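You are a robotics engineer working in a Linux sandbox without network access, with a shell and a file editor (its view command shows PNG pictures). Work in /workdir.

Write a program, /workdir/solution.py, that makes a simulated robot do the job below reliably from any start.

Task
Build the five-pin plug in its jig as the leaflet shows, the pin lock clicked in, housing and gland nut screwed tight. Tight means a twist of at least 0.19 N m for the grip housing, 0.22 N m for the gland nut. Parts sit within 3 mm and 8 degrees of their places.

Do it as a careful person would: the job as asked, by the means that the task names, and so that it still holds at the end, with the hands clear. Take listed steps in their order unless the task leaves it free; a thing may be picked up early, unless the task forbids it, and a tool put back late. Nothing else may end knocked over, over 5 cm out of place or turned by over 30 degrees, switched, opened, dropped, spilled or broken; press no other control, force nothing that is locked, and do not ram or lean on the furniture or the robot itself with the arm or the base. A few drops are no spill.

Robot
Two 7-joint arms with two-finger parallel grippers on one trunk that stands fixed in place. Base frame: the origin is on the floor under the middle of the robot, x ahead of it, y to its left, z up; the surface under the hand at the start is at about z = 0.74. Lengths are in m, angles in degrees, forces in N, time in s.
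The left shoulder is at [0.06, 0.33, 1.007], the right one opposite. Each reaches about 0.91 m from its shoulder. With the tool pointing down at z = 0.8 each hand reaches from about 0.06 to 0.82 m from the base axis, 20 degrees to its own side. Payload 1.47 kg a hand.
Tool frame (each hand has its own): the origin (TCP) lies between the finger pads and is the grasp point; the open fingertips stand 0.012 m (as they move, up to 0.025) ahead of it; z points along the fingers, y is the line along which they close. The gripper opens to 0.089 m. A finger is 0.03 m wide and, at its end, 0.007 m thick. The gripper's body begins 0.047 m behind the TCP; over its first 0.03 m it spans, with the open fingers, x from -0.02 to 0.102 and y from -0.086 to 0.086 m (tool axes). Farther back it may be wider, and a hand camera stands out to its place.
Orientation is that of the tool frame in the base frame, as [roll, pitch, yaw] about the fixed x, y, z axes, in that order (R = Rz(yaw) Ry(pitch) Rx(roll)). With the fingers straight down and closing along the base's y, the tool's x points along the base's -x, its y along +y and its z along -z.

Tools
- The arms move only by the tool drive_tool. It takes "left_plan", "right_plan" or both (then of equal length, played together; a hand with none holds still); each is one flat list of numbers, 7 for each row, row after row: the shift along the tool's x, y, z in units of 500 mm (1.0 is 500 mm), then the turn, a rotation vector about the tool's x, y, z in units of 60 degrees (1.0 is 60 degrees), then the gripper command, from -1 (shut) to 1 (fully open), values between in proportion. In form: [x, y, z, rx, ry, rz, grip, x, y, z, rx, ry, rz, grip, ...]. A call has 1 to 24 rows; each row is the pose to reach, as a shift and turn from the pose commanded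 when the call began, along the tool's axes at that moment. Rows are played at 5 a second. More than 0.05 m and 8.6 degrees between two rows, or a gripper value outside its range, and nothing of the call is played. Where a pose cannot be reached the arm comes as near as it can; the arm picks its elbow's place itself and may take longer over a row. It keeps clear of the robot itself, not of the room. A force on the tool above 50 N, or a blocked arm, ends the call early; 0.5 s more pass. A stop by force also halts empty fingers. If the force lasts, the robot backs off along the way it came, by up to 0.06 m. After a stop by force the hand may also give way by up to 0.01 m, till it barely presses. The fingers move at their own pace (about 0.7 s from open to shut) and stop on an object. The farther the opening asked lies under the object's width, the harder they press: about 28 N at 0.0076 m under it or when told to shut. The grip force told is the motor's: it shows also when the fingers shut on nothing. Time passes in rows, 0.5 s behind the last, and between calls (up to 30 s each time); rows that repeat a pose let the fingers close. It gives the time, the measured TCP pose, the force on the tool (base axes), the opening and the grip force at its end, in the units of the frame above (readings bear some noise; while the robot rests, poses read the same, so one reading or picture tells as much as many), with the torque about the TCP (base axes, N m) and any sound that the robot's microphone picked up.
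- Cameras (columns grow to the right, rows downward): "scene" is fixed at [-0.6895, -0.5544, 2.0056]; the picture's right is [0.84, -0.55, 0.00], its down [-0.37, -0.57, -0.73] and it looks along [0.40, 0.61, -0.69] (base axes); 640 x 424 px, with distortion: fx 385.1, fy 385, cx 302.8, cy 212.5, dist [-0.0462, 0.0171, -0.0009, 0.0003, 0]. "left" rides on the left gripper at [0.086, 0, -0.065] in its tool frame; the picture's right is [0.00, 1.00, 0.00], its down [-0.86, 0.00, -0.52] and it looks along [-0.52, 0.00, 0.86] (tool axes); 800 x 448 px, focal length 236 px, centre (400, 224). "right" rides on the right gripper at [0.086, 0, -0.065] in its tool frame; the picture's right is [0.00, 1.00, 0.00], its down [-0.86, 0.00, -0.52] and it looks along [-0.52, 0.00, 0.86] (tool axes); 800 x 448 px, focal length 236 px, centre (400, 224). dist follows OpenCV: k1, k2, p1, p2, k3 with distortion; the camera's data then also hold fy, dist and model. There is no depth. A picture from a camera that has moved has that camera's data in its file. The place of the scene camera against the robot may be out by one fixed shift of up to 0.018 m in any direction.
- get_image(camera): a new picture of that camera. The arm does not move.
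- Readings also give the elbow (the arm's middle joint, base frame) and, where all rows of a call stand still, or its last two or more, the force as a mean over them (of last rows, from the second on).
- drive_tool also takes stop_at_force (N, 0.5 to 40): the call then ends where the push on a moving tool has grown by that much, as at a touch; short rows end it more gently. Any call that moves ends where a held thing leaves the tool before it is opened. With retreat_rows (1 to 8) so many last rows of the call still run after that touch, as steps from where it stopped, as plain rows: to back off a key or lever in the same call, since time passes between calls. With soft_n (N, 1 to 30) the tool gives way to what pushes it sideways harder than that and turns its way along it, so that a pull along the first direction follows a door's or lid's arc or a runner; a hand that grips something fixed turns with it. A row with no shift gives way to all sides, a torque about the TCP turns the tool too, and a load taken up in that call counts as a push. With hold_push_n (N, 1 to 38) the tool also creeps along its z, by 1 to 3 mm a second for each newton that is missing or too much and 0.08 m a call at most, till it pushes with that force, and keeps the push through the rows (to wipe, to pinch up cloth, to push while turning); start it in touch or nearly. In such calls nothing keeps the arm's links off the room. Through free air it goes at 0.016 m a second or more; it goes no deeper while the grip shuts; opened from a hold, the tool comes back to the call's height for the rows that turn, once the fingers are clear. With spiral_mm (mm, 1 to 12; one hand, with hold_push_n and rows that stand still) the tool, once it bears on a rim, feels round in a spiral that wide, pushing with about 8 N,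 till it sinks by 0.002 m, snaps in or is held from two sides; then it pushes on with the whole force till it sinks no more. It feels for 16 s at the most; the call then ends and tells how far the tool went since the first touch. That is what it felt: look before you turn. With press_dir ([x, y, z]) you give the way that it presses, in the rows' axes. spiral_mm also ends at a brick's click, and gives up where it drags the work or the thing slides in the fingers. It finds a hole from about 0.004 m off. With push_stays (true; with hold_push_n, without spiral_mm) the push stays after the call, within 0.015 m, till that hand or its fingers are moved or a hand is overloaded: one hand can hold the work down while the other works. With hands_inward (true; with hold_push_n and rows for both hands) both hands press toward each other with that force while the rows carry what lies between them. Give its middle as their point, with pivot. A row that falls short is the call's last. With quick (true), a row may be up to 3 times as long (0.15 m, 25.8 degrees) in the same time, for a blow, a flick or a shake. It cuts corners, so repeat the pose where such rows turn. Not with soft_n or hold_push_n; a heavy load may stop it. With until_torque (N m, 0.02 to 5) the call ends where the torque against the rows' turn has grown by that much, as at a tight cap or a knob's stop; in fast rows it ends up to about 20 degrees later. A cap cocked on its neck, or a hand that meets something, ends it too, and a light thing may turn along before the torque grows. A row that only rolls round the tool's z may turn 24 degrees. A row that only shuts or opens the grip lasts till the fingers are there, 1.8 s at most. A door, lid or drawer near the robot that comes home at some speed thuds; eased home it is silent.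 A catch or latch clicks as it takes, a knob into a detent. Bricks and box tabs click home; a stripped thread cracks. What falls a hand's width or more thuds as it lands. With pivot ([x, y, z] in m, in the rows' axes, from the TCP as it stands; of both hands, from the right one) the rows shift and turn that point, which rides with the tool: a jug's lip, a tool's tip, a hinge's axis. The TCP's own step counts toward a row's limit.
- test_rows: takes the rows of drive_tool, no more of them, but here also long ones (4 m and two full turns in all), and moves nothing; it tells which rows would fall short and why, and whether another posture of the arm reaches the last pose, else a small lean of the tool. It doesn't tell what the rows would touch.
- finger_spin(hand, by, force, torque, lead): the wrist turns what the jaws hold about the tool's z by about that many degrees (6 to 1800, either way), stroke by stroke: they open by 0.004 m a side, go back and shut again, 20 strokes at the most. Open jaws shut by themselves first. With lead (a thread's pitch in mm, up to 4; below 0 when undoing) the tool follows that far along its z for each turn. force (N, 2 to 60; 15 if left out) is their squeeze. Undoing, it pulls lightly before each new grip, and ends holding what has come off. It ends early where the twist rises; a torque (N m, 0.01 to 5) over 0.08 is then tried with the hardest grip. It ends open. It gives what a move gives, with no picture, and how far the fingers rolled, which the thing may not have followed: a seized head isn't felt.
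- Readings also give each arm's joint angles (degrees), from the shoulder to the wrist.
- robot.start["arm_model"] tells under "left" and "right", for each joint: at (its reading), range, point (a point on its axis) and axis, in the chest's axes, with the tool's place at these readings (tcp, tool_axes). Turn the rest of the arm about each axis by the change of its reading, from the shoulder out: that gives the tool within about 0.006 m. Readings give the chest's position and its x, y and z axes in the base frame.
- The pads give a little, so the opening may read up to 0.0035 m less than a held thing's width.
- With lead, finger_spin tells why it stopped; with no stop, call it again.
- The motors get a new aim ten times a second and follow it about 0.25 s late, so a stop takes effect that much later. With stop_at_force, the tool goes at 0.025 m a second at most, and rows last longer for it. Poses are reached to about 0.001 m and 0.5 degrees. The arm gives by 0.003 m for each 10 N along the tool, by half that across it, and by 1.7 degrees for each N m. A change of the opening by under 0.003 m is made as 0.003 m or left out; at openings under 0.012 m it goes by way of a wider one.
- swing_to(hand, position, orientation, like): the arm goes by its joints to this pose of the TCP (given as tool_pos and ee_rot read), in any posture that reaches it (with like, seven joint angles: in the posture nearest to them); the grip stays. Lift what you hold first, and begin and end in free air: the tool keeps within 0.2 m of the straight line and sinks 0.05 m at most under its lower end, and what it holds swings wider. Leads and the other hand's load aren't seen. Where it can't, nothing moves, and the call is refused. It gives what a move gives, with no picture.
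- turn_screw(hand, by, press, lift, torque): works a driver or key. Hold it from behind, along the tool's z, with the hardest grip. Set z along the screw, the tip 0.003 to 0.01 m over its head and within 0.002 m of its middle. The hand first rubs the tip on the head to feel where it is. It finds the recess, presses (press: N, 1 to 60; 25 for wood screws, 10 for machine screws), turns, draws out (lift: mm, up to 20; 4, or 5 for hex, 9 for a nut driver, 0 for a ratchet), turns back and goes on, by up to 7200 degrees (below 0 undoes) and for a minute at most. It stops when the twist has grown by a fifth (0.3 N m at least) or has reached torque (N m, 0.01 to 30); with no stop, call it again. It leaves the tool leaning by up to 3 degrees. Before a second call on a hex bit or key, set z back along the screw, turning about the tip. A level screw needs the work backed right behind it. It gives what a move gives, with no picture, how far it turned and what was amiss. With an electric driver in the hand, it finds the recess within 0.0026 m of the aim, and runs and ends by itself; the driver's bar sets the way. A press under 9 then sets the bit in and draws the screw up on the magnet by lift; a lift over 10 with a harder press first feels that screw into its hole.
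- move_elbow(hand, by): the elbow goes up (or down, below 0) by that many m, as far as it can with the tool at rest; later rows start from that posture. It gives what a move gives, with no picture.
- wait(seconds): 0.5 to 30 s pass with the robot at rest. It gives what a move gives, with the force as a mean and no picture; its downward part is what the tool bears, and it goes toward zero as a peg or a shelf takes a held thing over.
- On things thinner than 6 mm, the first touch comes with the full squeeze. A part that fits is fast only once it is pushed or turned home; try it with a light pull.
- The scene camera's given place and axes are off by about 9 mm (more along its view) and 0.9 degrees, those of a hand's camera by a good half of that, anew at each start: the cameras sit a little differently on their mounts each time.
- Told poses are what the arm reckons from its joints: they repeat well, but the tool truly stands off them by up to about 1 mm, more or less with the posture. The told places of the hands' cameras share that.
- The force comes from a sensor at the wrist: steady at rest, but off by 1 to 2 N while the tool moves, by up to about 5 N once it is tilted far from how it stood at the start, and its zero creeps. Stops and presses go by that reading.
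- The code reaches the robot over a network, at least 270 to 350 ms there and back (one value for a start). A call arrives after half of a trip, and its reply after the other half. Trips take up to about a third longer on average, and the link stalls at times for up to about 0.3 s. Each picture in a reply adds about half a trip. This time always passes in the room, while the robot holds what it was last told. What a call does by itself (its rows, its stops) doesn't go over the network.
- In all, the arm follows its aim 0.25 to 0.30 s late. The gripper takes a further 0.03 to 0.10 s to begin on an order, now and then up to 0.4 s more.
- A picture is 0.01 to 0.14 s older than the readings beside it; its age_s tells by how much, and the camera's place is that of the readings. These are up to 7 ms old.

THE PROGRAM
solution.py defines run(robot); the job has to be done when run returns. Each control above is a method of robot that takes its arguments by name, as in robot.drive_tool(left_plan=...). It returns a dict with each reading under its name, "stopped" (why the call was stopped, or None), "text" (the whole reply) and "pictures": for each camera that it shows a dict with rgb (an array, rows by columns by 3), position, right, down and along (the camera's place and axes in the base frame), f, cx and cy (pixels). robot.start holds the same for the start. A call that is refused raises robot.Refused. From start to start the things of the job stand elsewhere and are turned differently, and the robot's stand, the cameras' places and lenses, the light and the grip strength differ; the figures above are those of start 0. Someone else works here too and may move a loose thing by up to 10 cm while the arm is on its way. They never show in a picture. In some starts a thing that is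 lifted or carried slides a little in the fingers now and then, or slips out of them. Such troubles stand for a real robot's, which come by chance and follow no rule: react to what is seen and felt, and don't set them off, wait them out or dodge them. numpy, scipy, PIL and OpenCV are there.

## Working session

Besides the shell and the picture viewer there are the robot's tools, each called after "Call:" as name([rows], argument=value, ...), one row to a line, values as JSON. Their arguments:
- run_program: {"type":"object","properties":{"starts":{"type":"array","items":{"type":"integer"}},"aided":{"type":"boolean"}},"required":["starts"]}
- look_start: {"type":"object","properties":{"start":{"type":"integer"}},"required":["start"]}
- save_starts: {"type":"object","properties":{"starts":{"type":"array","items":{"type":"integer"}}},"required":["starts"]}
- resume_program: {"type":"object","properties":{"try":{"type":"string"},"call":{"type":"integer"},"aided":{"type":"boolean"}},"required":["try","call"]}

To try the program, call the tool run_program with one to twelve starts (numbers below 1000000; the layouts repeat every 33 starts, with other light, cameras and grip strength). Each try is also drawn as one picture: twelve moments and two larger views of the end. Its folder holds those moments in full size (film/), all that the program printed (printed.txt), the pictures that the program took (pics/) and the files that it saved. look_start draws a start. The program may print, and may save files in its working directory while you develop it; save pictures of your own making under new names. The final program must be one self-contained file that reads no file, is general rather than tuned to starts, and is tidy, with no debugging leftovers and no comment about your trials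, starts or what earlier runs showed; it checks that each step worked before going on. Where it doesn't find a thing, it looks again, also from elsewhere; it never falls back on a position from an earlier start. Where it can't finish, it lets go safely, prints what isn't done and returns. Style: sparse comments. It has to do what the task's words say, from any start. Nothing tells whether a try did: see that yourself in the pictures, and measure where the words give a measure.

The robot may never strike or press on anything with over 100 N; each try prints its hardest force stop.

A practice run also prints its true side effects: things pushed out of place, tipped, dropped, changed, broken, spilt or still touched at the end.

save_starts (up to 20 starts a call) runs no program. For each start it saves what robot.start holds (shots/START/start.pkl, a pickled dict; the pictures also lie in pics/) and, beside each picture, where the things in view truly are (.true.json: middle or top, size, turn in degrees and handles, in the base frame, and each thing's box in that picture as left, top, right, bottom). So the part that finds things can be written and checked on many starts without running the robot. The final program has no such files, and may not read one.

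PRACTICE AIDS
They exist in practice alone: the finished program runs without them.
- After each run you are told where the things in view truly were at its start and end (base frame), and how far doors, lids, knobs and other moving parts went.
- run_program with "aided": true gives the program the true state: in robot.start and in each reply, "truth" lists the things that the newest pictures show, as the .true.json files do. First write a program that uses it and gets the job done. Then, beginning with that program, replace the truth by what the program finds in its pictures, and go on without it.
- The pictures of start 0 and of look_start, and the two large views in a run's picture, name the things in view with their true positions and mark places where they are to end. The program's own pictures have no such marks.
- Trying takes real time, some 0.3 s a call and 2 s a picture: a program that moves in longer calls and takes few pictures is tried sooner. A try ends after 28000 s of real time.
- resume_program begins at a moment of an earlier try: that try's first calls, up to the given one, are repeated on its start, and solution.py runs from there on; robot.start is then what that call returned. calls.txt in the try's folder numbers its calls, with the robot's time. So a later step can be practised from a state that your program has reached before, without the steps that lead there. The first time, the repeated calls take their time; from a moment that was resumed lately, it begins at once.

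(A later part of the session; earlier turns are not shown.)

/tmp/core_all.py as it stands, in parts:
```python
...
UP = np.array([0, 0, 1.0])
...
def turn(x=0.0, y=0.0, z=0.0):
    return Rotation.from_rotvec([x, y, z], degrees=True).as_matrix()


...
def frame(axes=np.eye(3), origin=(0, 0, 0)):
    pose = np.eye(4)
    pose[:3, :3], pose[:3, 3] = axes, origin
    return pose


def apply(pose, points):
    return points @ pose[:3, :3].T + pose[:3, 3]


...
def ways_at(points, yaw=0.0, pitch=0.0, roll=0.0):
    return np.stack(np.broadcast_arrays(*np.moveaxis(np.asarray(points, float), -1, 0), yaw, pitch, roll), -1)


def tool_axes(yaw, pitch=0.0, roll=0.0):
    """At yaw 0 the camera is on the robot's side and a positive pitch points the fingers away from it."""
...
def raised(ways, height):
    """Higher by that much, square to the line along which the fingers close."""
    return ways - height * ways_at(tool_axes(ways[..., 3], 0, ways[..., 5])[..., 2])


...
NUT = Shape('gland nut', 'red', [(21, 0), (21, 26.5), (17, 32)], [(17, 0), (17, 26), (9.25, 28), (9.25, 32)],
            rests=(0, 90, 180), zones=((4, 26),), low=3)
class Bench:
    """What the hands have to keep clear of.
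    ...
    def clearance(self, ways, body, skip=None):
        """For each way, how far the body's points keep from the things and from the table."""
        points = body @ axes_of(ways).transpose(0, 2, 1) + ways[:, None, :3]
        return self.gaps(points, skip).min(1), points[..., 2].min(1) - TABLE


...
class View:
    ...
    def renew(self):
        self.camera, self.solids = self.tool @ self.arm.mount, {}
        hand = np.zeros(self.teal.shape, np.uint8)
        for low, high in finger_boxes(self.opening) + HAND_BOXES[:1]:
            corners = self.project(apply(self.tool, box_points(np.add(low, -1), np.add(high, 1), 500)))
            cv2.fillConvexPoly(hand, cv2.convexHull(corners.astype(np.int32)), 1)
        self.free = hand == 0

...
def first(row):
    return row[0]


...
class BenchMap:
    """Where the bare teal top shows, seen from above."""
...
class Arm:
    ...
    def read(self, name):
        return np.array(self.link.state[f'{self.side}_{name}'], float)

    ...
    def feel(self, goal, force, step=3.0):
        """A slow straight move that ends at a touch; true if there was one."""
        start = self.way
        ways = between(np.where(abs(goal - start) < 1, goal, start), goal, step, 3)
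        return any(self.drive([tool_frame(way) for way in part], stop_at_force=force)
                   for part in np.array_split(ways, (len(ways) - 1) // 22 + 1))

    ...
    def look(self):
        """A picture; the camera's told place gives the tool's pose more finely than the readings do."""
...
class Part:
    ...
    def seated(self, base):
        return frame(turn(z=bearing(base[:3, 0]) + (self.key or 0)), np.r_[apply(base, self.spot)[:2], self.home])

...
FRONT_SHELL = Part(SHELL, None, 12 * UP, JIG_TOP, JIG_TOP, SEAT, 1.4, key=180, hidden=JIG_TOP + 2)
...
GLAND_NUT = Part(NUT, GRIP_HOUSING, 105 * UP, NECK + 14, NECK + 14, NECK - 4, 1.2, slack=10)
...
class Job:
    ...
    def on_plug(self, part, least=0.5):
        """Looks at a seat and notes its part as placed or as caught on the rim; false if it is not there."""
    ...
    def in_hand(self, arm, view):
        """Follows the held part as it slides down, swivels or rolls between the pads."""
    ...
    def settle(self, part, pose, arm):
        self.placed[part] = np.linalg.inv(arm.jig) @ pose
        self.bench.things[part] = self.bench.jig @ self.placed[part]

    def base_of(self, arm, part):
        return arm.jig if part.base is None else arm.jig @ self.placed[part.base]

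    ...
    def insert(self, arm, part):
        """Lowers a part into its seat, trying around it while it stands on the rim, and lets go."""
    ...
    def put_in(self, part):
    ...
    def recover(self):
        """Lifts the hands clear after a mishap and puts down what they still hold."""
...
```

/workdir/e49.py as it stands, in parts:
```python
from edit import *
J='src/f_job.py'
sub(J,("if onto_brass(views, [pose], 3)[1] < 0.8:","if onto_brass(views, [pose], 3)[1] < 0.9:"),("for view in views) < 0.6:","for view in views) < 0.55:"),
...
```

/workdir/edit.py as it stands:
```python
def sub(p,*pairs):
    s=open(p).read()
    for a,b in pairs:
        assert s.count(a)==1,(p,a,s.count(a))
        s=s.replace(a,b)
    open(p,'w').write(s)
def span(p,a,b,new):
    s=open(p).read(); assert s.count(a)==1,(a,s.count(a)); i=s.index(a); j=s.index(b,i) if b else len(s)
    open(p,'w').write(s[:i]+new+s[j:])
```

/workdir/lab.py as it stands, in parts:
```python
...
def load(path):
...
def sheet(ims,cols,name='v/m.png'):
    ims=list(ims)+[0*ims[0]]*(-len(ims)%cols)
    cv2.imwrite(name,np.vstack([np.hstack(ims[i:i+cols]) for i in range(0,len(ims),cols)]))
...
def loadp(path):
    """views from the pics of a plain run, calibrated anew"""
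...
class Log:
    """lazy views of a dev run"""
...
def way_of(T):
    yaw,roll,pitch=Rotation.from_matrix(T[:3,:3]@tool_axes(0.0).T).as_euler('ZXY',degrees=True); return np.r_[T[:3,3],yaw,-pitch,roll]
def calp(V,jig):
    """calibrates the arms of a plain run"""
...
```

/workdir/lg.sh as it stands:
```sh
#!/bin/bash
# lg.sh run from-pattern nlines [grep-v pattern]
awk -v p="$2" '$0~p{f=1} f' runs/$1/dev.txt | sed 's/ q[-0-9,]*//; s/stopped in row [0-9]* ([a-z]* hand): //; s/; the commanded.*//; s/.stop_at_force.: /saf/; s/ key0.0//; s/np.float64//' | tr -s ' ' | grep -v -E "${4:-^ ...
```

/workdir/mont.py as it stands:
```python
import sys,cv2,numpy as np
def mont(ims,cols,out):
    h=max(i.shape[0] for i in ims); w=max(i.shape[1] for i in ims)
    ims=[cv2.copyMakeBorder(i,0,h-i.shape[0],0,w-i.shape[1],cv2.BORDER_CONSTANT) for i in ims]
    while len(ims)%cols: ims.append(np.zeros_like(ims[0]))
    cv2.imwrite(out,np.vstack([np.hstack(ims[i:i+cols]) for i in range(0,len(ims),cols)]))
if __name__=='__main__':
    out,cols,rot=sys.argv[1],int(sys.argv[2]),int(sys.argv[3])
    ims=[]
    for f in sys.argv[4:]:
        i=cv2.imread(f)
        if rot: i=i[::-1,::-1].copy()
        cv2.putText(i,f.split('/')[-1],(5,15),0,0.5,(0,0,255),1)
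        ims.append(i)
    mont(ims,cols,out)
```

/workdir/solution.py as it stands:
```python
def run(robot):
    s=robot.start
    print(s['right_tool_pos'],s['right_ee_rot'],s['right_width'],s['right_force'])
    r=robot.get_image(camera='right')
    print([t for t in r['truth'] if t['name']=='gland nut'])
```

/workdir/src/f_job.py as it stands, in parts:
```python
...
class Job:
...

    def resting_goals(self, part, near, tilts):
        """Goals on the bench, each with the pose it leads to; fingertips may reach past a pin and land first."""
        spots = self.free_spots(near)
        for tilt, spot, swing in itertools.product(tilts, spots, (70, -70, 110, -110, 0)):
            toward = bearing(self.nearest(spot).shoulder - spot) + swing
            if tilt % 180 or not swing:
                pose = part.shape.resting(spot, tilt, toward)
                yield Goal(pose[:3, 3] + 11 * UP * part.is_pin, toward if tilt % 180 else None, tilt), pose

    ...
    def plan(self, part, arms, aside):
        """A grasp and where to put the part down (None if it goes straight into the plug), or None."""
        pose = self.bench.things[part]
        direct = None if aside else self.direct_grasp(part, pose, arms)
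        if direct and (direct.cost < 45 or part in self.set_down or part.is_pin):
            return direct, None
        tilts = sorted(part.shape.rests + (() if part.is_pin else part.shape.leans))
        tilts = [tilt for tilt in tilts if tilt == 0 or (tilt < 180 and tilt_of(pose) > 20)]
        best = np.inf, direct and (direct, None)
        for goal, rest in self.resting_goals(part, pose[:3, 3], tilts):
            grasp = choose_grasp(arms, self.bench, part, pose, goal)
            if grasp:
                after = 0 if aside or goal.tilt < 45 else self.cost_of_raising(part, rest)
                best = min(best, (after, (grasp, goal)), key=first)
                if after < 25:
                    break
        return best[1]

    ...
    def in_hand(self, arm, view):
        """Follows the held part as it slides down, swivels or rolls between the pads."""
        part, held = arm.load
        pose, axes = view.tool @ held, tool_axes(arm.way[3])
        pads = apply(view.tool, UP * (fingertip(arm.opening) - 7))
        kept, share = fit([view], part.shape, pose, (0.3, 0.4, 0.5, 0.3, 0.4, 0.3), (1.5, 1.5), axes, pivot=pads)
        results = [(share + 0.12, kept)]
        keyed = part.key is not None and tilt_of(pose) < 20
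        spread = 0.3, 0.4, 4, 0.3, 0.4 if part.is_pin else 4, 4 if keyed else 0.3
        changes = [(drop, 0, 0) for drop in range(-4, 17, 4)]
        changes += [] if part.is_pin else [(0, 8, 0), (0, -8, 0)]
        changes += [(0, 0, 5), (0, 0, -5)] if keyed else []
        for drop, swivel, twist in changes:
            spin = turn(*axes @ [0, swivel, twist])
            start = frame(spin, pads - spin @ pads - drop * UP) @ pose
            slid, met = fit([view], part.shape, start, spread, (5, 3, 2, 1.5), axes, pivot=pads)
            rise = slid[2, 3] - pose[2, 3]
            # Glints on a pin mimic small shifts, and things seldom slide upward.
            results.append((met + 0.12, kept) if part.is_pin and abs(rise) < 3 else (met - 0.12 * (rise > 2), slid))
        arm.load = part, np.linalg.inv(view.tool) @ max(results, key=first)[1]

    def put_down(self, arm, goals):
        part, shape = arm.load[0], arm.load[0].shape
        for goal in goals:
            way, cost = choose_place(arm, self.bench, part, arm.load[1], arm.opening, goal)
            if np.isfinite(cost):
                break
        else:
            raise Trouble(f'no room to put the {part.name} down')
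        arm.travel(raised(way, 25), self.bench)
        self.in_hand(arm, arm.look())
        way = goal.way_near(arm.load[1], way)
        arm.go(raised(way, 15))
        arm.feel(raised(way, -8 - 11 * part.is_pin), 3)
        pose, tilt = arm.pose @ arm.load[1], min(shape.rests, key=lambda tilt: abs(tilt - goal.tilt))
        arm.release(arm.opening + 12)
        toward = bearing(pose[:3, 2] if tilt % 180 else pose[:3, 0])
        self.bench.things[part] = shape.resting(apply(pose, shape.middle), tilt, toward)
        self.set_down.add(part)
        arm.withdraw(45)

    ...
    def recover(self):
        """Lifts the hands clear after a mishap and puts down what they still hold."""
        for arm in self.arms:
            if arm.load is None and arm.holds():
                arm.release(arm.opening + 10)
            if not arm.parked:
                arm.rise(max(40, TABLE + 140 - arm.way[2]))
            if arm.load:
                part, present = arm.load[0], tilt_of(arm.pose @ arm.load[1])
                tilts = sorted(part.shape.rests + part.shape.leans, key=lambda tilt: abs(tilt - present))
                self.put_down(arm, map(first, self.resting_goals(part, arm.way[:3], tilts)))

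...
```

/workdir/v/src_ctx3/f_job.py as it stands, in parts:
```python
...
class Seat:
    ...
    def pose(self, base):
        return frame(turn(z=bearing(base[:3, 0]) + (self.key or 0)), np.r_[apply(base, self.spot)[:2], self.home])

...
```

```bash
cd /workdir && cat > t1.py <<'E'
from edit import *
sub('src/f_job.py',
('''"""Follows the held part as it slides down, swivels or rolls between the pads."""''','''"""Follows the held part as it slides, swivels or rolls between the pads."""'''),
("""        spread = 0.3, 0.4, 4, 0.3, 0.4 if part.is_pin else 4, 4 if keyed else 0.3
        changes = [(drop, 0, 0) for drop in range(-4, 17, 4)]
        changes += [] if part.is_pin else [(0, 8, 0), (0, -8, 0)]
        changes += [(0, 0, 5), (0, 0, -5)] if keyed else []
        for drop, swivel, twist in changes:
            spin = turn(*axes @ [0, swivel, twist])
            start = frame(spin, pads - spin @ pads - drop * UP) @ pose
""","""        spread, changes = (0.3, 0.4, 4, 0.3, 0.4, 0.3), [(0, drop, 0, 0) for drop in range(-4, 17, 4)]
        if not part.is_pin:
            spread = 3, 0.4, 4, 0.3, 4, 4 if keyed else 0.3
            changes += [(side, drop, 0, 0) for side in (-5, 5) for drop in (0, 6)]
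            changes += [(0, 0, swivel, 0) for swivel in (-16, -8, 8, 16)] + [(0, 0, 0, 5), (0, 0, 0, -5)] * keyed
        for side, drop, swivel, twist in changes:
            spin = turn(*axes @ [0, swivel, twist])
            start = frame(spin, pads - spin @ pads + axes @ [side, 0, 0] - drop * UP) @ pose
"""),
("""    def resting_goals(self, part, near, tilts):
        \"\"\"Goals on the bench, each with the pose it leads to; fingertips may reach past a pin and land first.\"\"\"
""","""    def resting_goals(self, part, near, tilts, spare):
        \"\"\"Goals on the bench, each with the pose it leads to; the fingertips may reach past the part by spare.\"\"\"
"""),
("pose[:3, 3] + 11 * UP * part.is_pin, toward","pose[:3, 3] + spare * UP, toward"),
("self.resting_goals(part, pose[:3, 3], tilts):","self.resting_goals(part, pose[:3, 3], tilts, 11 * part.is_pin):"),
("arm.feel(raised(way, -8 - 11 * part.is_pin), 3)","arm.feel(raised(way, -24), 3)"),
("self.resting_goals(part, arm.way[:3], tilts)))","self.resting_goals(part, arm.way[:3], tilts, 16)))"))
E
python3 t1.py; awk 'length>120{print FILENAME": "FNR}' src/*.py; cat exp8.py; cat hook.py | head -40
```

```text
"""resume in the middle of the pins"""
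from devrun import *
import devrun
def patch(job,spy,log):
    os_=Job.steps
    def catch_up(s):
        for a in s.arms: a.grip(80); a.rise(60)
        s.get_ready(); j=s.bench.jig[:3,3]
        s.bench.rack=frame(origin=np.r_[j[:2]+[70,210],740])
        s.slots={p:s.bench.rack@frame(origin=(0,30*k-60,6)) for p,k in zip(PINS,(2,0,1,3,4))}
        s.bench.things.update(s.slots); s.settle(FRONT_SHELL,FRONT_SHELL.seated(s.main.jig),s.main)
        for p in PINS:
            if not s.on_plug(p): break
        s.todo=p
    Job.steps=lambda s:[('catch up',partial(catch_up,s)),('pin',lambda:s.put_in(s.todo))]
def run(robot): devrun.run(robot,patch)
RUN,JIGAT='042_start111',(630,0,740)
E=pickle.load(open(f'/workdir/runs/{RUN}/log.pkl','rb'))['log']; M={e['side']:e['mount'] for e in E}; del E
def cal(s,arm,far):
    arm.mount=M[arm.side]; arm.jig=frame(origin=JIGAT)
    for v in far: v.renew()
Job.calibrate=cal
import pickle, numpy as np
class Spy:
    """wraps robot: logs replies and pictures"""
    def __init__(s,robot):
        s._r=robot; s.start=robot.start; s.Refused=robot.Refused; s.last=robot.start; s.log=[]; s.tag=''; s.truth={}
    def __getattr__(s,name):
        f=getattr(s._r,name)
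        def call(**kw):
            r=f(**kw)
            if 'left_tool_pos' in r: s.last=r
            if name=='get_image':
                h=kw['camera']
                s.log.append(dict(tag=s.tag,side=h,pic=r['pictures'][h],state={k:v for k,v in s.last.items() if k not in('pictures','arm_model')},truth=r.get('truth')))
            return r
        return call
    def save(s): pickle.dump(dict(start={k:v for k,v in s.start.items() if k!='pictures'},log=s.log),open('log.pkl','wb'))
```

```bash
cd /workdir && ls runs/050_start203/pics | grep png | tr '\n' ' ' | sed 's/.png//g; s/_left/l/g; s/_right/r/g'
```

```text
000l 000r 000_scene 006l 009l 011l 014l 020r 023r 025r 028r 033r 036r 038r 041r 043r 046r 052l 054l 057l 059l 062l 064l 068l 071l 075l 079l 087l 100r 102r 108l 112l 120l 132r 134r 140l 144l 159r 161r 164r 170l 172l 176l 179l 181l 184l 186l 191r 193r 196r 198r 204l 205l 208l 211l 215l 224r 226r 229r 235l 237l 240l 243l 246l 248l 250l 255r 257r 260r 262r 267l 268l 273l 276l 280r 283r 286r 291l 293l 297l 300l 302l 304l 306l 311r 314r 316r 318r 323l 325l 330l 333l 337l 346r 348r 351r 356l 359l 362l 365l 367l 369l 371l 376r 379r 381r 383r 388l 390l 394l 398l 402l 409l 421r 423r 428l 431l 441l 451r 453r 458l 462l 471l 481r 483r 489l 492l 498l 509r 512r 515r 519r 528r 537r 540r 552l 557l 564l 575r 578r 587r 597r 600r 611r 613r 617l 620l 629l 638r 640r 644r 647r 654r 665r 667r 670r 673r 680r 689r 691r 702r 704r 
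```

```bash
cd /workdir && cat > t1.py <<'E'
from lab import *
V=loadp('runs/050_start203')
ims=[]
for n in (205,208,211,215,224,226,268,273,276,280,283,325,330,333,337,346,390,394,398,402):
    v=V[n]; print(n,way_of(v.tool))
    im=cv2.resize(v.rgb[::-1,::-1,::-1][80:400,240:560],(300,300)); cv2.putText(im,str(n),(3,15),0,0.5,(0,255,255),1); ims.append(im)
sheet(ims,5)
E
python3 t1.py
```

```text
205 [674.06 149.78 820.8   90.12   0.07   0.05]
208 [ 652.6   116.9   813.09 -129.99  -19.67   -0.11]
211 [671.92 113.62 848.09 170.3    0.32   0.3 ]
215 [664.95  94.63 814.77 103.59   4.98 -15.53]
224 [618.13  -8.73 903.39 139.99  -0.14   0.02]
226 [625.73 -21.17 903.98 -80.08  -0.21   0.05]
268 [676.85 147.92 822.07  90.32   0.11  -0.03]
273 [675.56 132.47 820.27 -89.87  -0.15   0.06]
276 [ 673.61  107.73  846.81 -150.05   -0.12   -0.  ]
280 [618.31  -7.95 903.73 140.06  -0.11   0.21]
283 [625.77 -20.45 904.14 -80.     0.23  -0.  ]
325 [676.13 133.29 820.84 110.04  10.08   0.01]
330 [674.49 131.1  820.57 -89.91  -0.09  -0.22]
333 [672.86 114.05 847.43 169.87  -0.05  -0.3 ]
337 [672.42 107.13 816.97 -77.53  34.85   8.05]
346 [618.3   -8.92 903.63 140.03  -0.11  -0.01]
390 [672.24 133.42 821.26  99.9    9.73  -0.34]
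394 [ 649.21  111.96  813.87 -129.87  -19.98    0.32]
398 [634.64 160.53 846.05 179.84 -10.15   0.21]
402 [645.27 168.91 815.75 112.86 -55.12  -8.06]
```

View /workdir/v/m.png

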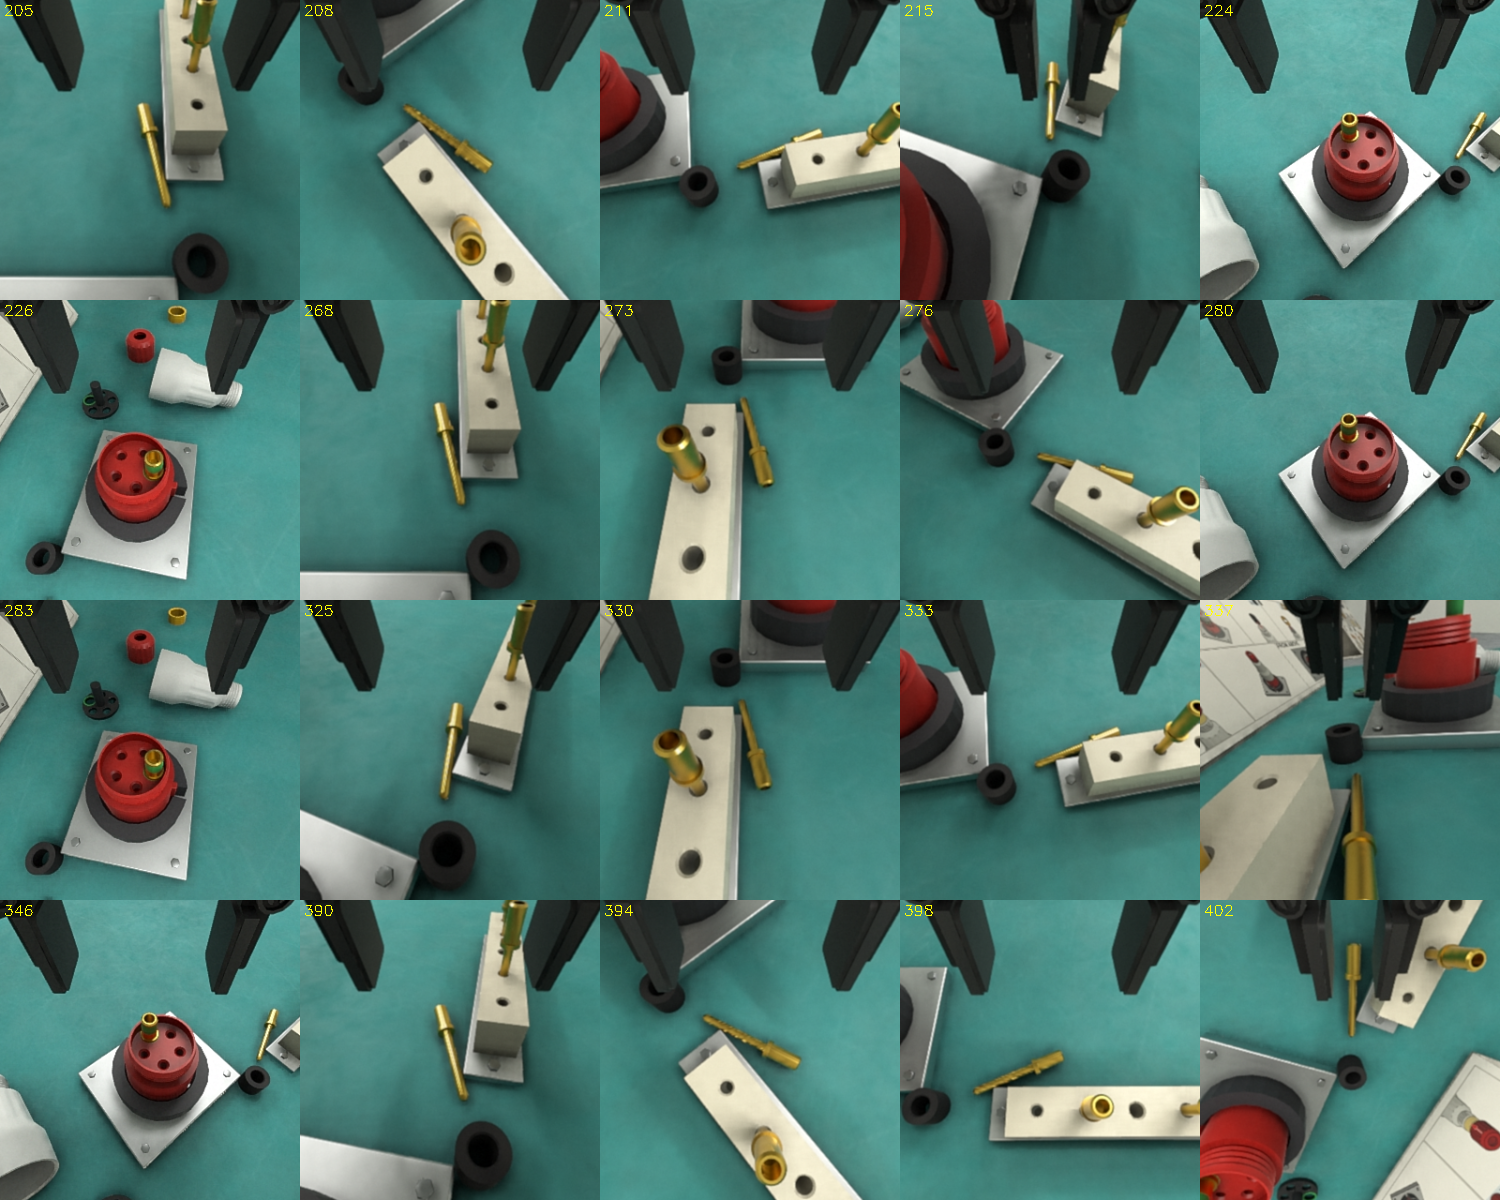

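```bash
cd /workdir && cat > exp10.py <<'E'
"""resume with the nut in hand"""
from devrun import *
import devrun
def patch(job,spy,log):
    def catch_up(s):
        a=s.arms[1]; a.mount,j=pickle.load(open('/workdir/v/m201.pkl','rb')); a.asked=32.; s.arms[0].parked=True
        j[:3,3]+=[1.24,-1.27,0.5]; a.jig=j; s.arms[0].jig=j
        s.bench=Bench(j,frame(origin=(700,110,740)),frame(origin=(817,-159,740)))
        m=BenchMap.__new__(BenchMap); x,y=np.meshgrid(np.arange(220,1060,4.),np.arange(-760,760,4.),indexing='ij'); m.grid=np.stack([x,y,0*x+740],-1)
        m.bare=((s.bench.clearance(ways_at(m.grid.reshape(-1,3)+3*UP),np.zeros((1,3)))[0].reshape(x.shape)>0)&(x>300)&(y>-500)&(x<850)).astype(np.float32); s.map=m
        s.settle(FRONT_SHELL,FRONT_SHELL.seated(j),a)
        s.settle(GRIP_HOUSING,frame(origin=np.r_[j[:2,3],802]),a)
        for p in (CORD_SEAL,CLAMP_RING): s.settle(p,p.seated(s.base_of(a,p)),a)
        A=tool_axes(0,-15).T; a.load=GLAND_NUT,frame(A,np.array([-1.1,0,11.8])-A@NUT.middle)
        if MODE=='down': s.in_hand(a,a.look()); s.recover()
        else: s.insert(a,GLAND_NUT); s.on_plug(GLAND_NUT,least=0.33)
    done=[]
    def once(s):
        if not done: done.append(1); catch_up(s)
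    Job.steps=lambda s:[('catch up',partial(once,s)),('nut',lambda:s.put_in(GLAND_NUT)),('t',partial(s.tighten,GLAND_NUT,6,3,NECK-14))]
MODE=open('/workdir/v/mode').read().strip()
def run(robot): devrun.run(robot,patch)
E
echo ins > v/mode; printf "import sys; sys.path.insert(0,'/workdir')\nfrom exp10 import run\n" > solution.py
```

```text
(no output)
```

Call:
resume_program(try="runs/050_start201", call=477, aided=true)

```text
start 201: the program ran to its end; ended at 1159 s after 25 calls; force stops 0; side effects: none; picture: runs/053_start201/film.png
truly, at the start (base frame, m): front shell middle [0.812, 0.22, 0.774], turned 19.0 degrees; brass pin middle [0.7, 0.17, 0.783], turned -90.0 degrees; brass pin middle [0.7, 0.14, 0.783], turned -90.0 degrees; green-banded earth pin middle [0.7, 0.11, 0.785], turned -90.0 degrees; brass pin middle [0.7, 0.08, 0.783], turned -90.0 degrees; brass pin middle [0.7, 0.05, 0.783], turned -90.0 degrees; cord seal middle [0.602, -0.249, 0.75], turned 71.0 degrees; clamp ring middle [0.645, -0.433, 0.747], turned -166.0 degrees; pin lock middle [0.563, -0.339, 0.76], turned -101.0 degrees; grip housing middle [0.749, -0.148, 0.766], turned 69.0 degrees; gland nut middle [0.753, -0.026, 0.756], turned -18.0 degrees; two-way adapter middle [0.568, 0.771, 0.749], turned 10.0 degrees; brown mailer right inner wall middle [0.483, 0.906, 0.741], turned to 0.0 degrees (shut 90.0, open 0.0); brown mailer right wall top middle [0.483, 0.94, 0.741], turned to 0.0 degrees (shut 90.0, open 0.0); brown mailer right outer wall middle [0.483, 0.975, 0.741], turned to -0.0 degrees (shut 90.0, open 0.0); brown mailer right front ear middle [0.394, 0.984, 0.741], turned to -0.0 degrees (shut 90.0, open 0.0)
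truly, at the end (base frame, m): front shell middle [0.628, -0.1, 0.786], turned -89.0 degrees; grip housing middle [0.63, -0.1, 0.855], turned 82.0 degrees; gland nut middle [0.63, -0.1, 0.909], turned -14.0 degrees; two-way adapter middle [0.568, 0.771, 0.749], turned 10.0 degrees
truly, parts that move: brown mailer right inner wall turns from 90 (shut) to 0 (open) degrees: 0 at the start, 0 to 0 on the way, 0 at the end; brown mailer right wall top turns from 90 (shut) to 0 (open) degrees: 0 at the start, 0 to 0 on the way, 0 at the end; brown mailer right outer wall turns from 90 (shut) to 0 (open) degrees: -0 at the start, -0 to -0 on the way, -0 at the end; brown mailer right front ear turns from 90 (shut) to 0 (open) degrees: -0 at the start, -0 to -0 on the way, -0 at the end
```

```bash
cd /workdir && ./lg.sh 053_start201 . 40 "fit |colour"; echo down > v/mode
```

```text
 > t1026.5 insert gland nut
 . t1027.8 r drive n2 [ 629.4 -101.9 960.8 -160. -14.8 0. ] F[0.8, -0.2, 0.4] Mz0.06 w41.2 g27.4 
 > INHAND gland nut slid=False before err[ 1.2 -0.2 2.1] truetilt 0 after err[1.1 0.1 1.9] key0.0 truetilt 0 d[-0.1 -0.4 0.2] r-0.2 shares 0.79 0.80
 . t1029.5 r drive n1 [ 629.6 -101. 954. -160. -15.2 0. ] F[0.7, -0.4, 0.6] Mz0.06 w41.2 g27.3 
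 . t1030.5 r drive n1 [ 629.8 -101.1 951.2 -160. -15.1 0. ] F[0.5, -0.5, 0.4] Mz0.06 w41.2 g27.2 
 . t1033.4 r drive n10 {saf4} [ 629.3 -101. 931.8 -159.9 -15.1 0. ] F[0.5, -0.3, 1.0] Mz0.07 w41.2 g27.6 TOUCH
 . t1034.8 r drive n2 [ 629.3 -100.9 931.8 -159.9 -15.1 0. ] F[0.7, -0.2, 0.6] Mz0.06 w51.2 g0.0 
 . t1036.2 r drive n3 [ 619.4 -104.4 970.4 -159.9 -15.1 0. ] F[0.4, -0.4, 0.2] Mz0.06 w51.2 g0.0 
 > t1036.2 on_plug gland nut
 . t1037.8 r drive n2 [ 619.6 -104.3 970.5 -159.9 -15.1 0. ] F[0.5, -0.3, 0.3] Mz0.06 w70.4 g0.2 
 . t1040.7 r drive n10 [ 626.1 -95.5 1004.7 -230. 0.2 0. ] F[0.4, -0.1, 0.2] Mz0.03 w70.4 g0.0 
 . t1046.0 r drive n19 [ 632.1 -109.4 1005.6 -89.8 0.1 0. ] F[0.6, 0.1, 0.1] Mz0.04 w70.4 g0.1 
 > ONPLUG gland nut True placed
 > t1046.0 put_in =========== gland nut
 > t1046.0 tighten 
 . t1048.0 r drive n2 [ 632.1 -109.3 1005.6 -89.9 0.1 0. ] F[0.9, 0.1, 0.2] Mz0.04 w60.4 g0.1 
 . t1051.1 r drive n10 [ 631.8 -99.8 970.3 -158.1 0.1 0. ] F[0.9, 0.1, 0.3] Mz0.04 w60.4 g0.0 
 . t1052.1 r drive n1 [ 631.9 -99.9 970.2 -158. 0.1 0. ] F[0.6, 0.1, 0.2] Mz0.04 w60.4 g0.1 
 . t1054.6 r drive n8 {saf6} [ 632.2 -100.5 932.2 -158. 0.1 0. ] F[0.6, 0.0, 0.2] Mz0.04 w60.4 g0.0 
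 . t1106.0 r finge n0 {'by': 720, 'lead': 3, 'torque': 0.35} [ 631.8 -100.8 927.7 -158.1 0.7 0. ] F[0.8, 0.0, 0.5] Mz0.04 w61.6 g0.0 {'fingers rolled': 720.0, 'strokes': 6} 
 . t1143.7 r finge n0 {'by': 720, 'lead': 3, 'torque': 0.35} [ 631.4 -101.4 926.4 -180.6 0.9 0. ] F[0.3, 0.1, 0.4] Mz0.03 w62.0 g0.1 {'fingers rolled': 360.0, 'strokes': 5} the twist at the 
 . t1144.8 r drive n1 [ 631.4 -101.9 936.2 -180.6 0.9 0. ] F[0.3, 0.1, -0.1] Mz0.04 w62.0 g0.1 
 . t1146.2 r drive n2 [ 631.5 -101.3 936.7 -180.6 0.9 0. ] F[0.4, 0.3, 0.0] Mz0.04 w70.0 g0.0 
 . t1148.5 r drive n7 [ 626.7 -94.5 989.7 -229.8 -0.1 0. ] F[0.6, -0.3, 0.4] Mz0.03 w70.0 g0.0 
 . t1153.8 r drive n19 [ 631.8 -108.3 990.1 -89.6 -0.1 0. ] F[0.7, 0.1, 0.1] Mz0.03 w70.0 g0.0 
 . t1158.7 r drive n18 [ 360.3 -580.5 1049.5 -220.1 -0.2 0. ] F[0.9, -0.2, 0.4] Mz0.03 w70.0 g0.1 
mount left [0. 0. 0.] [-0. -0. -0.] 
mount right [ 4.72 2.58 -15.45] [ 0.21 -0.33 -0.27] [ 1.42 -0.33 1.95]
real 103
```

Call:
resume_program(try="runs/050_start201", call=528, aided=true)

```text
start 201: the program ran to its end; ended at 1255 s after 45 calls; force stops 0; side effects: none; picture: runs/054_start201/film.png
truly, at the start (base frame, m): front shell middle [0.812, 0.22, 0.774], turned 19.0 degrees; brass pin middle [0.7, 0.17, 0.783], turned -90.0 degrees; brass pin middle [0.7, 0.14, 0.783], turned -90.0 degrees; green-banded earth pin middle [0.7, 0.11, 0.785], turned -90.0 degrees; brass pin middle [0.7, 0.08, 0.783], turned -90.0 degrees; brass pin middle [0.7, 0.05, 0.783], turned -90.0 degrees; cord seal middle [0.602, -0.249, 0.75], turned 71.0 degrees; clamp ring middle [0.645, -0.433, 0.747], turned -166.0 degrees; pin lock middle [0.563, -0.339, 0.76], turned -101.0 degrees; grip housing middle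 [0.749, -0.148, 0.766], turned 69.0 degrees; gland nut middle [0.753, -0.026, 0.756], turned -18.0 degrees; two-way adapter middle [0.568, 0.771, 0.749], turned 10.0 degrees; brown mailer right inner wall middle [0.483, 0.906, 0.741], turned to 0.0 degrees (shut 90.0, open 0.0); brown mailer right wall top middle [0.483, 0.94, 0.741], turned to 0.0 degrees (shut 90.0, open 0.0); brown mailer right outer wall middle [0.483, 0.975, 0.741], turned to -0.0 degrees (shut 90.0, open 0.0); brown mailer right front ear middle [0.394, 0.984, 0.741], turned to -0.0 degrees (shut 90.0, open 0.0)
truly, at the end (base frame, m): front shell middle [0.628, -0.1, 0.786], turned -88.0 degrees; grip housing middle [0.63, -0.1, 0.855], turned 84.0 degrees; gland nut middle [0.63, -0.1, 0.909], turned -76.0 degrees; two-way adapter middle [0.568, 0.771, 0.749], turned 10.0 degrees
truly, parts that move: brown mailer right inner wall turns from 90 (shut) to 0 (open) degrees: 0 at the start, 0 to 0 on the way, 0 at the end; brown mailer right wall top turns from 90 (shut) to 0 (open) degrees: 0 at the start, 0 to 0 on the way, 0 at the end; brown mailer right outer wall turns from 90 (shut) to 0 (open) degrees: -0 at the start, -0 to -0 on the way, -0 at the end; brown mailer right front ear turns from 90 (shut) to 0 (open) degrees: -0 at the start, -0 to -0 on the way, -0 at the end
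```

```bash
cd /workdir && ./lg.sh 054_start201 . 40 "fit |colour| drive n[0-9]* \["
```

```text
 > INHAND gland nut slid=False before err[ 2.2 -0.7 1.5] truetilt 5 after err[ 2. -0.3 1.3] key0.0 truetilt 5 d[-0.1 -0.4 0.2] r0.3 shares 0.81 0.82
 > t1088.4 recover 
 > t1090.5 put_down gland nut
 > INHAND gland nut slid=False before err[ 1.6 -0.2 2.1] truetilt 0 after err[ 1.7 -0.1 2.1] key0.0 truetilt 0 d[-0. -0.1 -0. ] r-0.3 shares 0.78 0.81
 . t1099.6 r drive n13 {saf3} [ 478.9 -97.6 769.9 -230.1 -14.9 0. ] F[0.7, -0.1, 0.4] Mz0.02 w41.2 g26.8 TOUCH
 > t1102.7 put_in =========== gland nut
 grasp gland nut: ('right', array([ 480.5, -98.7, 766.8, -150. , 0. , 0. ]), (7.1), array([ 631., -101., 903.]), 0.0) 1.0s
 > t1102.7 pick gland nut [480. -99. 740.] tilt 0
 grasp gland nut: ('right', array([ 480.3, -98.3, 766.8, -150. , 0. , 0. ]), (7.2), array([ 631., -101., 903.]), 0.0) 0.6s
 . t1116.7 r drive n10 {saf6} [ 481.4 -98.9 768.3 -150. 0.1 0. ] F[0.4, -0.5, 0.3] Mz0.03 w56.4 g0.0 
 > t1119.9 insert gland nut
 > INHAND gland nut slid=False before err[ 0.8 -0.4 1.2] truetilt 0 after err[0.7 0.1 1.3] key0.0 truetilt 0 d[ 0.1 -0.4 -0.1] r-0.1 shares 0.82 0.84
 . t1129.7 r drive n10 {saf4} [ 631.8 -100.5 930.3 -150. -0.6 0. ] F[0.5, 0.2, 0.5] Mz0.04 w42.0 g24.3 TOUCH
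 > t1132.7 on_plug gland nut
 > ONPLUG gland nut True placed
 > t1142.6 tighten 
 . t1151.1 r drive n8 {saf6} [ 631.7 -100.7 931.5 -158.2 -0.1 0. ] F[0.7, 0.0, 0.2] Mz0.03 w60.0 g0.0 
 . t1202.3 r finge n0 {'by': 720, 'lead': 3, 'torque': 0.35} [ 631.2 -101.1 927.6 -158. -0.6 0. ] F[0.7, 0.0, 0.1] Mz0.04 w63.2 g0.1 {'fingers rolled': 720.0, 'strokes': 6} 
 . t1240.0 r finge n0 {'by': 720, 'lead': 3, 'torque': 0.35} [ 630.5 -101. 926.1 -179. -0.4 0. ] F[0.6, 0.0, 0.1] Mz0.04 w63.2 g0.0 {'fingers rolled': 360.0, 'strokes': 5} the twist at the w
mount left [0. 0. 0.] [-0. -0. -0.] 
mount right [ 4.72 2.58 -15.45] [ 0.21 -0.33 -0.27] [ 1.37 -0.58 2.02]
real 83
```

```bash
cd /workdir && ls runs/052_start201/pics runs/053_start201/pics runs/054_start201/pics | tr '\n' ' '; cat > t1.py <<'E'
from lab import *
fs=['runs/050_start201/pics/534_right.png',sorted(glob.glob('runs/052_start201/pics/*right.png'))[-1],None,'runs/050_start201/pics/586_right.png',None]
ims=[]
for i,f in enumerate(fs):
    im=cv2.imread(f) if f else Log('053_start201' if i==2 else '054_start201')[0].rgb[:,:,::-1]
    ims.append(cv2.resize(im[::-1,::-1][90:290,300:500],(400,400)))
sheet(ims,3)
E
python3 t1.py
```

```text
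runs/052_start201/pics: 535_right.json 535_right.png  runs/053_start201/pics: 536_right.json 536_right.png 544_right.json 544_right.png 546_right.json 546_right.png 557_right.json 557_right.png 559_right.json 559_right.png  runs/054_start201/pics: 588_right.json 588_right.png 592_right.json 592_right.png 599_right.json 599_right.png 602_right.json 602_right.png 609_right.json 609_right.png 618_right.json 618_right.png 620_right.json 620_right.png 631_right.json 631_right.png 633_right.json 633_right.png 
```

View /workdir/v/m.png

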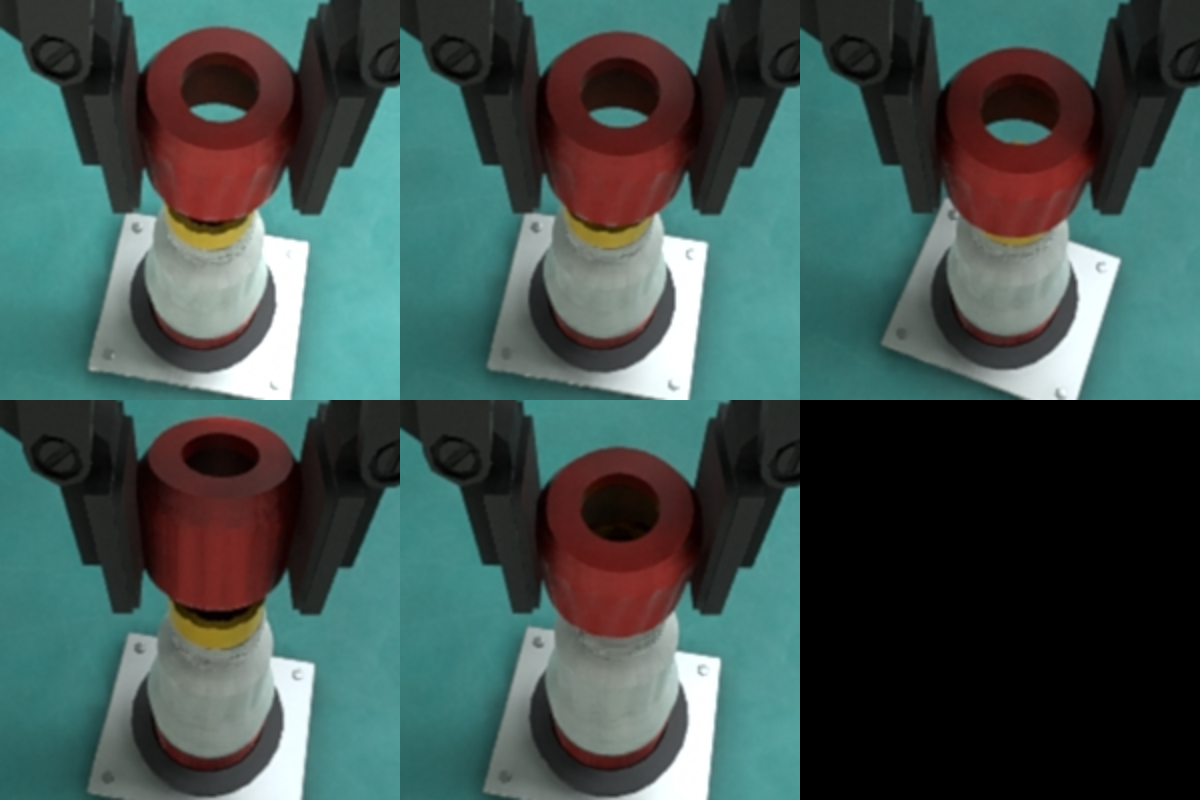

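```bash
cd /workdir && cat > solution.py <<'E'
def run(robot):
    s=robot.start
    print(s['time'],s['right_tool_pos'],s['right_ee_rot'],s['right_width'],s['right_force'])
    for i in range(3):
        r=robot.get_image(camera='right'); p=r['pictures']['right']
        print([t['centre'] for t in r['truth'] if t['name']=='gland nut'],p['position'],p.get('age_s'))
        s=robot.wait(seconds=0.6)
        print(s['time'],s['right_tool_pos'],s['right_ee_rot'],s['right_width'],s['right_force'])
E
```

```text
(no output)
```

Call:
resume_program(try="runs/050_start201", call=477, aided=true)

```text
start 201: the program ran to its end; ended at 1032 s after 6 calls; force stops 0; side effects: plug nut is still touched; picture: runs/055_start201/film.png
truly, at the start (base frame, m): front shell middle [0.812, 0.22, 0.774], turned 19.0 degrees; brass pin middle [0.7, 0.17, 0.783], turned -90.0 degrees; brass pin middle [0.7, 0.14, 0.783], turned -90.0 degrees; green-banded earth pin middle [0.7, 0.11, 0.785], turned -90.0 degrees; brass pin middle [0.7, 0.08, 0.783], turned -90.0 degrees; brass pin middle [0.7, 0.05, 0.783], turned -90.0 degrees; cord seal middle [0.602, -0.249, 0.75], turned 71.0 degrees; clamp ring middle [0.645, -0.433, 0.747], turned -166.0 degrees; pin lock middle [0.563, -0.339, 0.76], turned -101.0 degrees; grip housing middle [0.749, -0.148, 0.766], turned 69.0 degrees; gland nut middle [0.753, -0.026, 0.756], turned -18.0 degrees; two-way adapter middle [0.568, 0.771, 0.749], turned 10.0 degrees; brown mailer right inner wall middle [0.483, 0.906, 0.741], turned to 0.0 degrees (shut 90.0, open 0.0); brown mailer right wall top middle [0.483, 0.94, 0.741], turned to 0.0 degrees (shut 90.0, open 0.0); brown mailer right outer wall middle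 [0.483, 0.975, 0.741], turned to -0.0 degrees (shut 90.0, open 0.0); brown mailer right front ear middle [0.394, 0.984, 0.741], turned to -0.0 degrees (shut 90.0, open 0.0)
truly, at the end (base frame, m): front shell middle [0.628, -0.1, 0.786], turned -88.0 degrees; clamp ring middle [0.629, -0.1, 0.914], turned -146.0 degrees; grip housing middle [0.63, -0.1, 0.855], turned 84.0 degrees; gland nut middle [0.629, -0.1, 0.948], turned -8.0 degrees; leaflet middle [0.913, -0.159, 0.873], turned -91.0 degrees; two-way adapter middle [0.568, 0.771, 0.749], turned 10.0 degrees
truly, parts that move: brown mailer right inner wall turns from 90 (shut) to 0 (open) degrees: 0 at the start, 0 to 0 on the way, 0 at the end; brown mailer right wall top turns from 90 (shut) to 0 (open) degrees: 0 at the start, 0 to 0 on the way, 0 at the end; brown mailer right outer wall turns from 90 (shut) to 0 (open) degrees: -0 at the start, -0 to -0 on the way, -0 at the end; brown mailer right front ear turns from 90 (shut) to 0 (open) degrees: -0 at the start, -0 to -0 on the way, -0 at the end
1026.5 [0.6277, -0.1004, 0.9618] [-180.0, -14.7, 9.9] 0.0412 [0.7, 0.2, 0.5]
[[0.629, -0.1, 0.948]] [ 0.6925 -0.0883  1.0431] 0.051
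1028.4 [0.6281, -0.1005, 0.9616] [179.9, -14.6, 9.8] 0.0412 [0.5, -0.1, 0.2]
[[0.629, -0.1, 0.948]] [ 0.6926 -0.0882  1.0432] 0.042
1030.3 [0.6281, -0.1005, 0.9616] [179.9, -14.6, 9.8] 0.0412 [0.5, -0.2, 0.1]
[[0.629, -0.1, 0.948]] [ 0.6926 -0.0882  1.0432] 0.025
1032.2 [0.6281, -0.1005, 0.9616] [179.9, -14.6, 9.8] 0.0412 [0.5, -0.1, 0.2]
```

```bash
cd /workdir; cat runs/050_start201/pics/534_right.json; cat runs/052_start201/pics/535_right.json
```

```text
{"position": [0.6924, -0.0882, 1.0432], "right": [0.1703, -0.9854, 0.0014], "down": [-0.9447, -0.1629, 0.2846], "along": [-0.2801, -0.0497, -0.9587], "f": 235.5, "cx": 400.0, "cy": 224.0, "age_s": 0.038}{"position": [0.6931, -0.0879, 1.043], "right": [0.1722, -0.985, -0.0009], "down": [-0.9439, -0.1653, 0.2859], "along": [-0.2818, -0.0484, -0.9583], "f": 235.5, "cx": 400.0, "cy": 224.0, "age_s": 0.021}
```

```bash
cd /workdir && cat > t1.py <<'E'
from lab import *
def test(run,jig,part,ns,pitch,mid,at,opening):
    V=loadp(run); calp(V,jig)
    for fresh in (False,True):
      for k,n in enumerate(ns):
        v=V[n]; v.opening=opening; v.renew()
        if fresh or k==0:
            A=tool_axes(0,pitch).T; load=part,frame(A,np.array(mid)-A@(at*UP))
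        arm=types.SimpleNamespace(load=load,way=way_of(v.tool),opening=opening)
        Job.in_hand(None,arm,v); load=arm.load; h=load[1]
        print(run,n,'held',apply(h,at*UP),'axis %.1f'%np.degrees(np.arctan2(-h[0,2],-h[2,2])))
test('runs/050_start201',(630,-100,740),GLAND_NUT,(534,559,586),-15,(-1.1,0,11.8),16,41)
test('runs/050_start202',(630,-50,740),FRONT_SHELL,(88,116,164,211),5,(-1,0,11),41,62)
E
python3 t1.py
```

```text
left 11 [ 629.17 -100.89  739.48] [ 1.32 -0.8  -9.9 ]
right 10 [ 629.82 -100.19  739.61] [  4.72   2.58 -15.45]
runs/050_start201 534 held [-5.43 -0.36  9.41] axis -14.6
runs/050_start201 559 held [-10.1   -0.41  24.09] axis -23.6
runs/050_start201 586 held [-10.24  -0.43  23.92] axis -23.8
runs/050_start201 534 held [-5.43 -0.36  9.41] axis -14.6
runs/050_start201 559 held [-1.55  0.33 11.95] axis -25.1
runs/050_start201 586 held [-5.86 -0.18 23.67] axis -12.1
left 10 [629.24 -49.85 739.39] [1.81 9.69 2.51]
right 10 [629.96 -49.04 739.76] [ 2.86 -1.21 -9.  ]Traceback (most recent call last):
  File "/workdir/t1.py", line 13, in <module>
    test('runs/050_start202',(630,-50,740),FRONT_SHELL,(88,116,164,211),5,(-1,0,11),41,62)
    ~~~~^^^^^^^^^^^^^^^^^^^^^^^^^^^^^^^^^^^^^^^^^^^^^^^^^^^^^^^^^^^^^^^^^^^^^^^^^^^^^^^^^^
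  File "/workdir/t1.py", line 10, in test
    Job.in_hand(None,arm,v); load=arm.load; h=load[1]
    ~~~~~~~~~~~^^^^^^^^^^^^
  File "/tmp/core_all.py", line 1394, in in_hand
    changes += [(0, 0, swivel, 0) for swivel in (-16, -8, 8, 16)] + [(0, 0, 0, 5), (0, 0, 0, -5)] * keyed
                                                                    ~~~~~~~~~~~~~~~~~~~~~~~~~~~~~~^~~~~~~
TypeError: can't multiply sequence by non-int of type 'numpy.bool'
```

```bash
cd /workdir && cat > t1.py <<'E'
from lab import *
import lab
V=loadp('runs/050_start201'); calp(V,(630,-100,740))
of=lab.fit
def f(views,shape,pose,*a,**k):
    p,s=of(views,shape,pose,*a,**k); T=np.linalg.inv(views[0].tool)
    d=lambda h:(apply(h,shape.middle),round(np.degrees(np.arctan2(-h[0,2],-h[2,2])),1))
    print(*d(T@pose),'->',*d(T@p),round(s,2)); return p,s
lab.fit=f
v=V[559]; v.opening=41; v.renew()
A=tool_axes(0,-14.6).T; arm=types.SimpleNamespace(load=(GLAND_NUT,frame(A,np.array([-5.43,-.36,9.41])-A@NUT.middle)),way=way_of(v.tool),opening=41)
Job.in_hand(None,arm,v)
E
sed -i 's/keyed = part.key is not None and tilt_of(pose) < 20/keyed = bool(part.key is not None and tilt_of(pose) < 20)/' src/f_job.py; python3 t1.py
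```

```text
left 11 [ 629.17 -100.89  739.48] [ 1.32 -0.8  -9.9 ]
right 10 [ 629.82 -100.19  739.61] [  4.72   2.58 -15.45]
[-5.43 -0.36  9.41] -14.6 -> [-5.48 -0.38  9.39] -14.6 0.08
[-4.75 -0.37  5.47] -14.6 -> [-6.7  -0.39  6.28] -10.9 0.36
[-5.43 -0.36  9.41] -14.6 -> [-6.09 -0.41 11.68] -18.7 0.27
[-6.11 -0.35 13.35] -14.6 -> [-2.14  0.1   9.28] -15.7 0.21
[-6.79 -0.35 17.29] -14.6 -> [-6.85 -0.3  16.89] -16.2 0.24
[-7.47 -0.34 21.24] -14.6 -> [-10.1   -0.4   24.09] -23.6 0.34
[-8.15 -0.34 25.18] -14.6 -> [-6.51 -0.2  25.49] -10.5 0.31
[-10.36  -0.36   8.56] -14.6 -> [-7.5  -0.44  6.71] -7.5 0.39
[-11.38  -0.35  14.47] -14.6 -> [-13.72  -0.33  16.42] -14.7 0.25
[-0.5  -0.36 10.26] -14.6 -> [ 2.33 -0.37  6.12] -22.4 0.25
[-1.52 -0.35 16.17] -14.6 -> [-0.77  0.02 16.82] -12.5 0.24
[-3.45 -0.36  8.16] -30.6 -> [-0.09  0.19  5.58] -37.3 0.45
[-4.48 -0.36  8.72] -22.6 -> [-5.07 -0.52 10.81] -22.0 0.25
[-6.27 -0.36 10.23] -6.6 -> [-9.69 -0.29 13.34] -3.4 0.18
[-6.99 -0.36 11.16] 1.4 -> [-6.74 -0.4  10.71] 2.9 0.2
```

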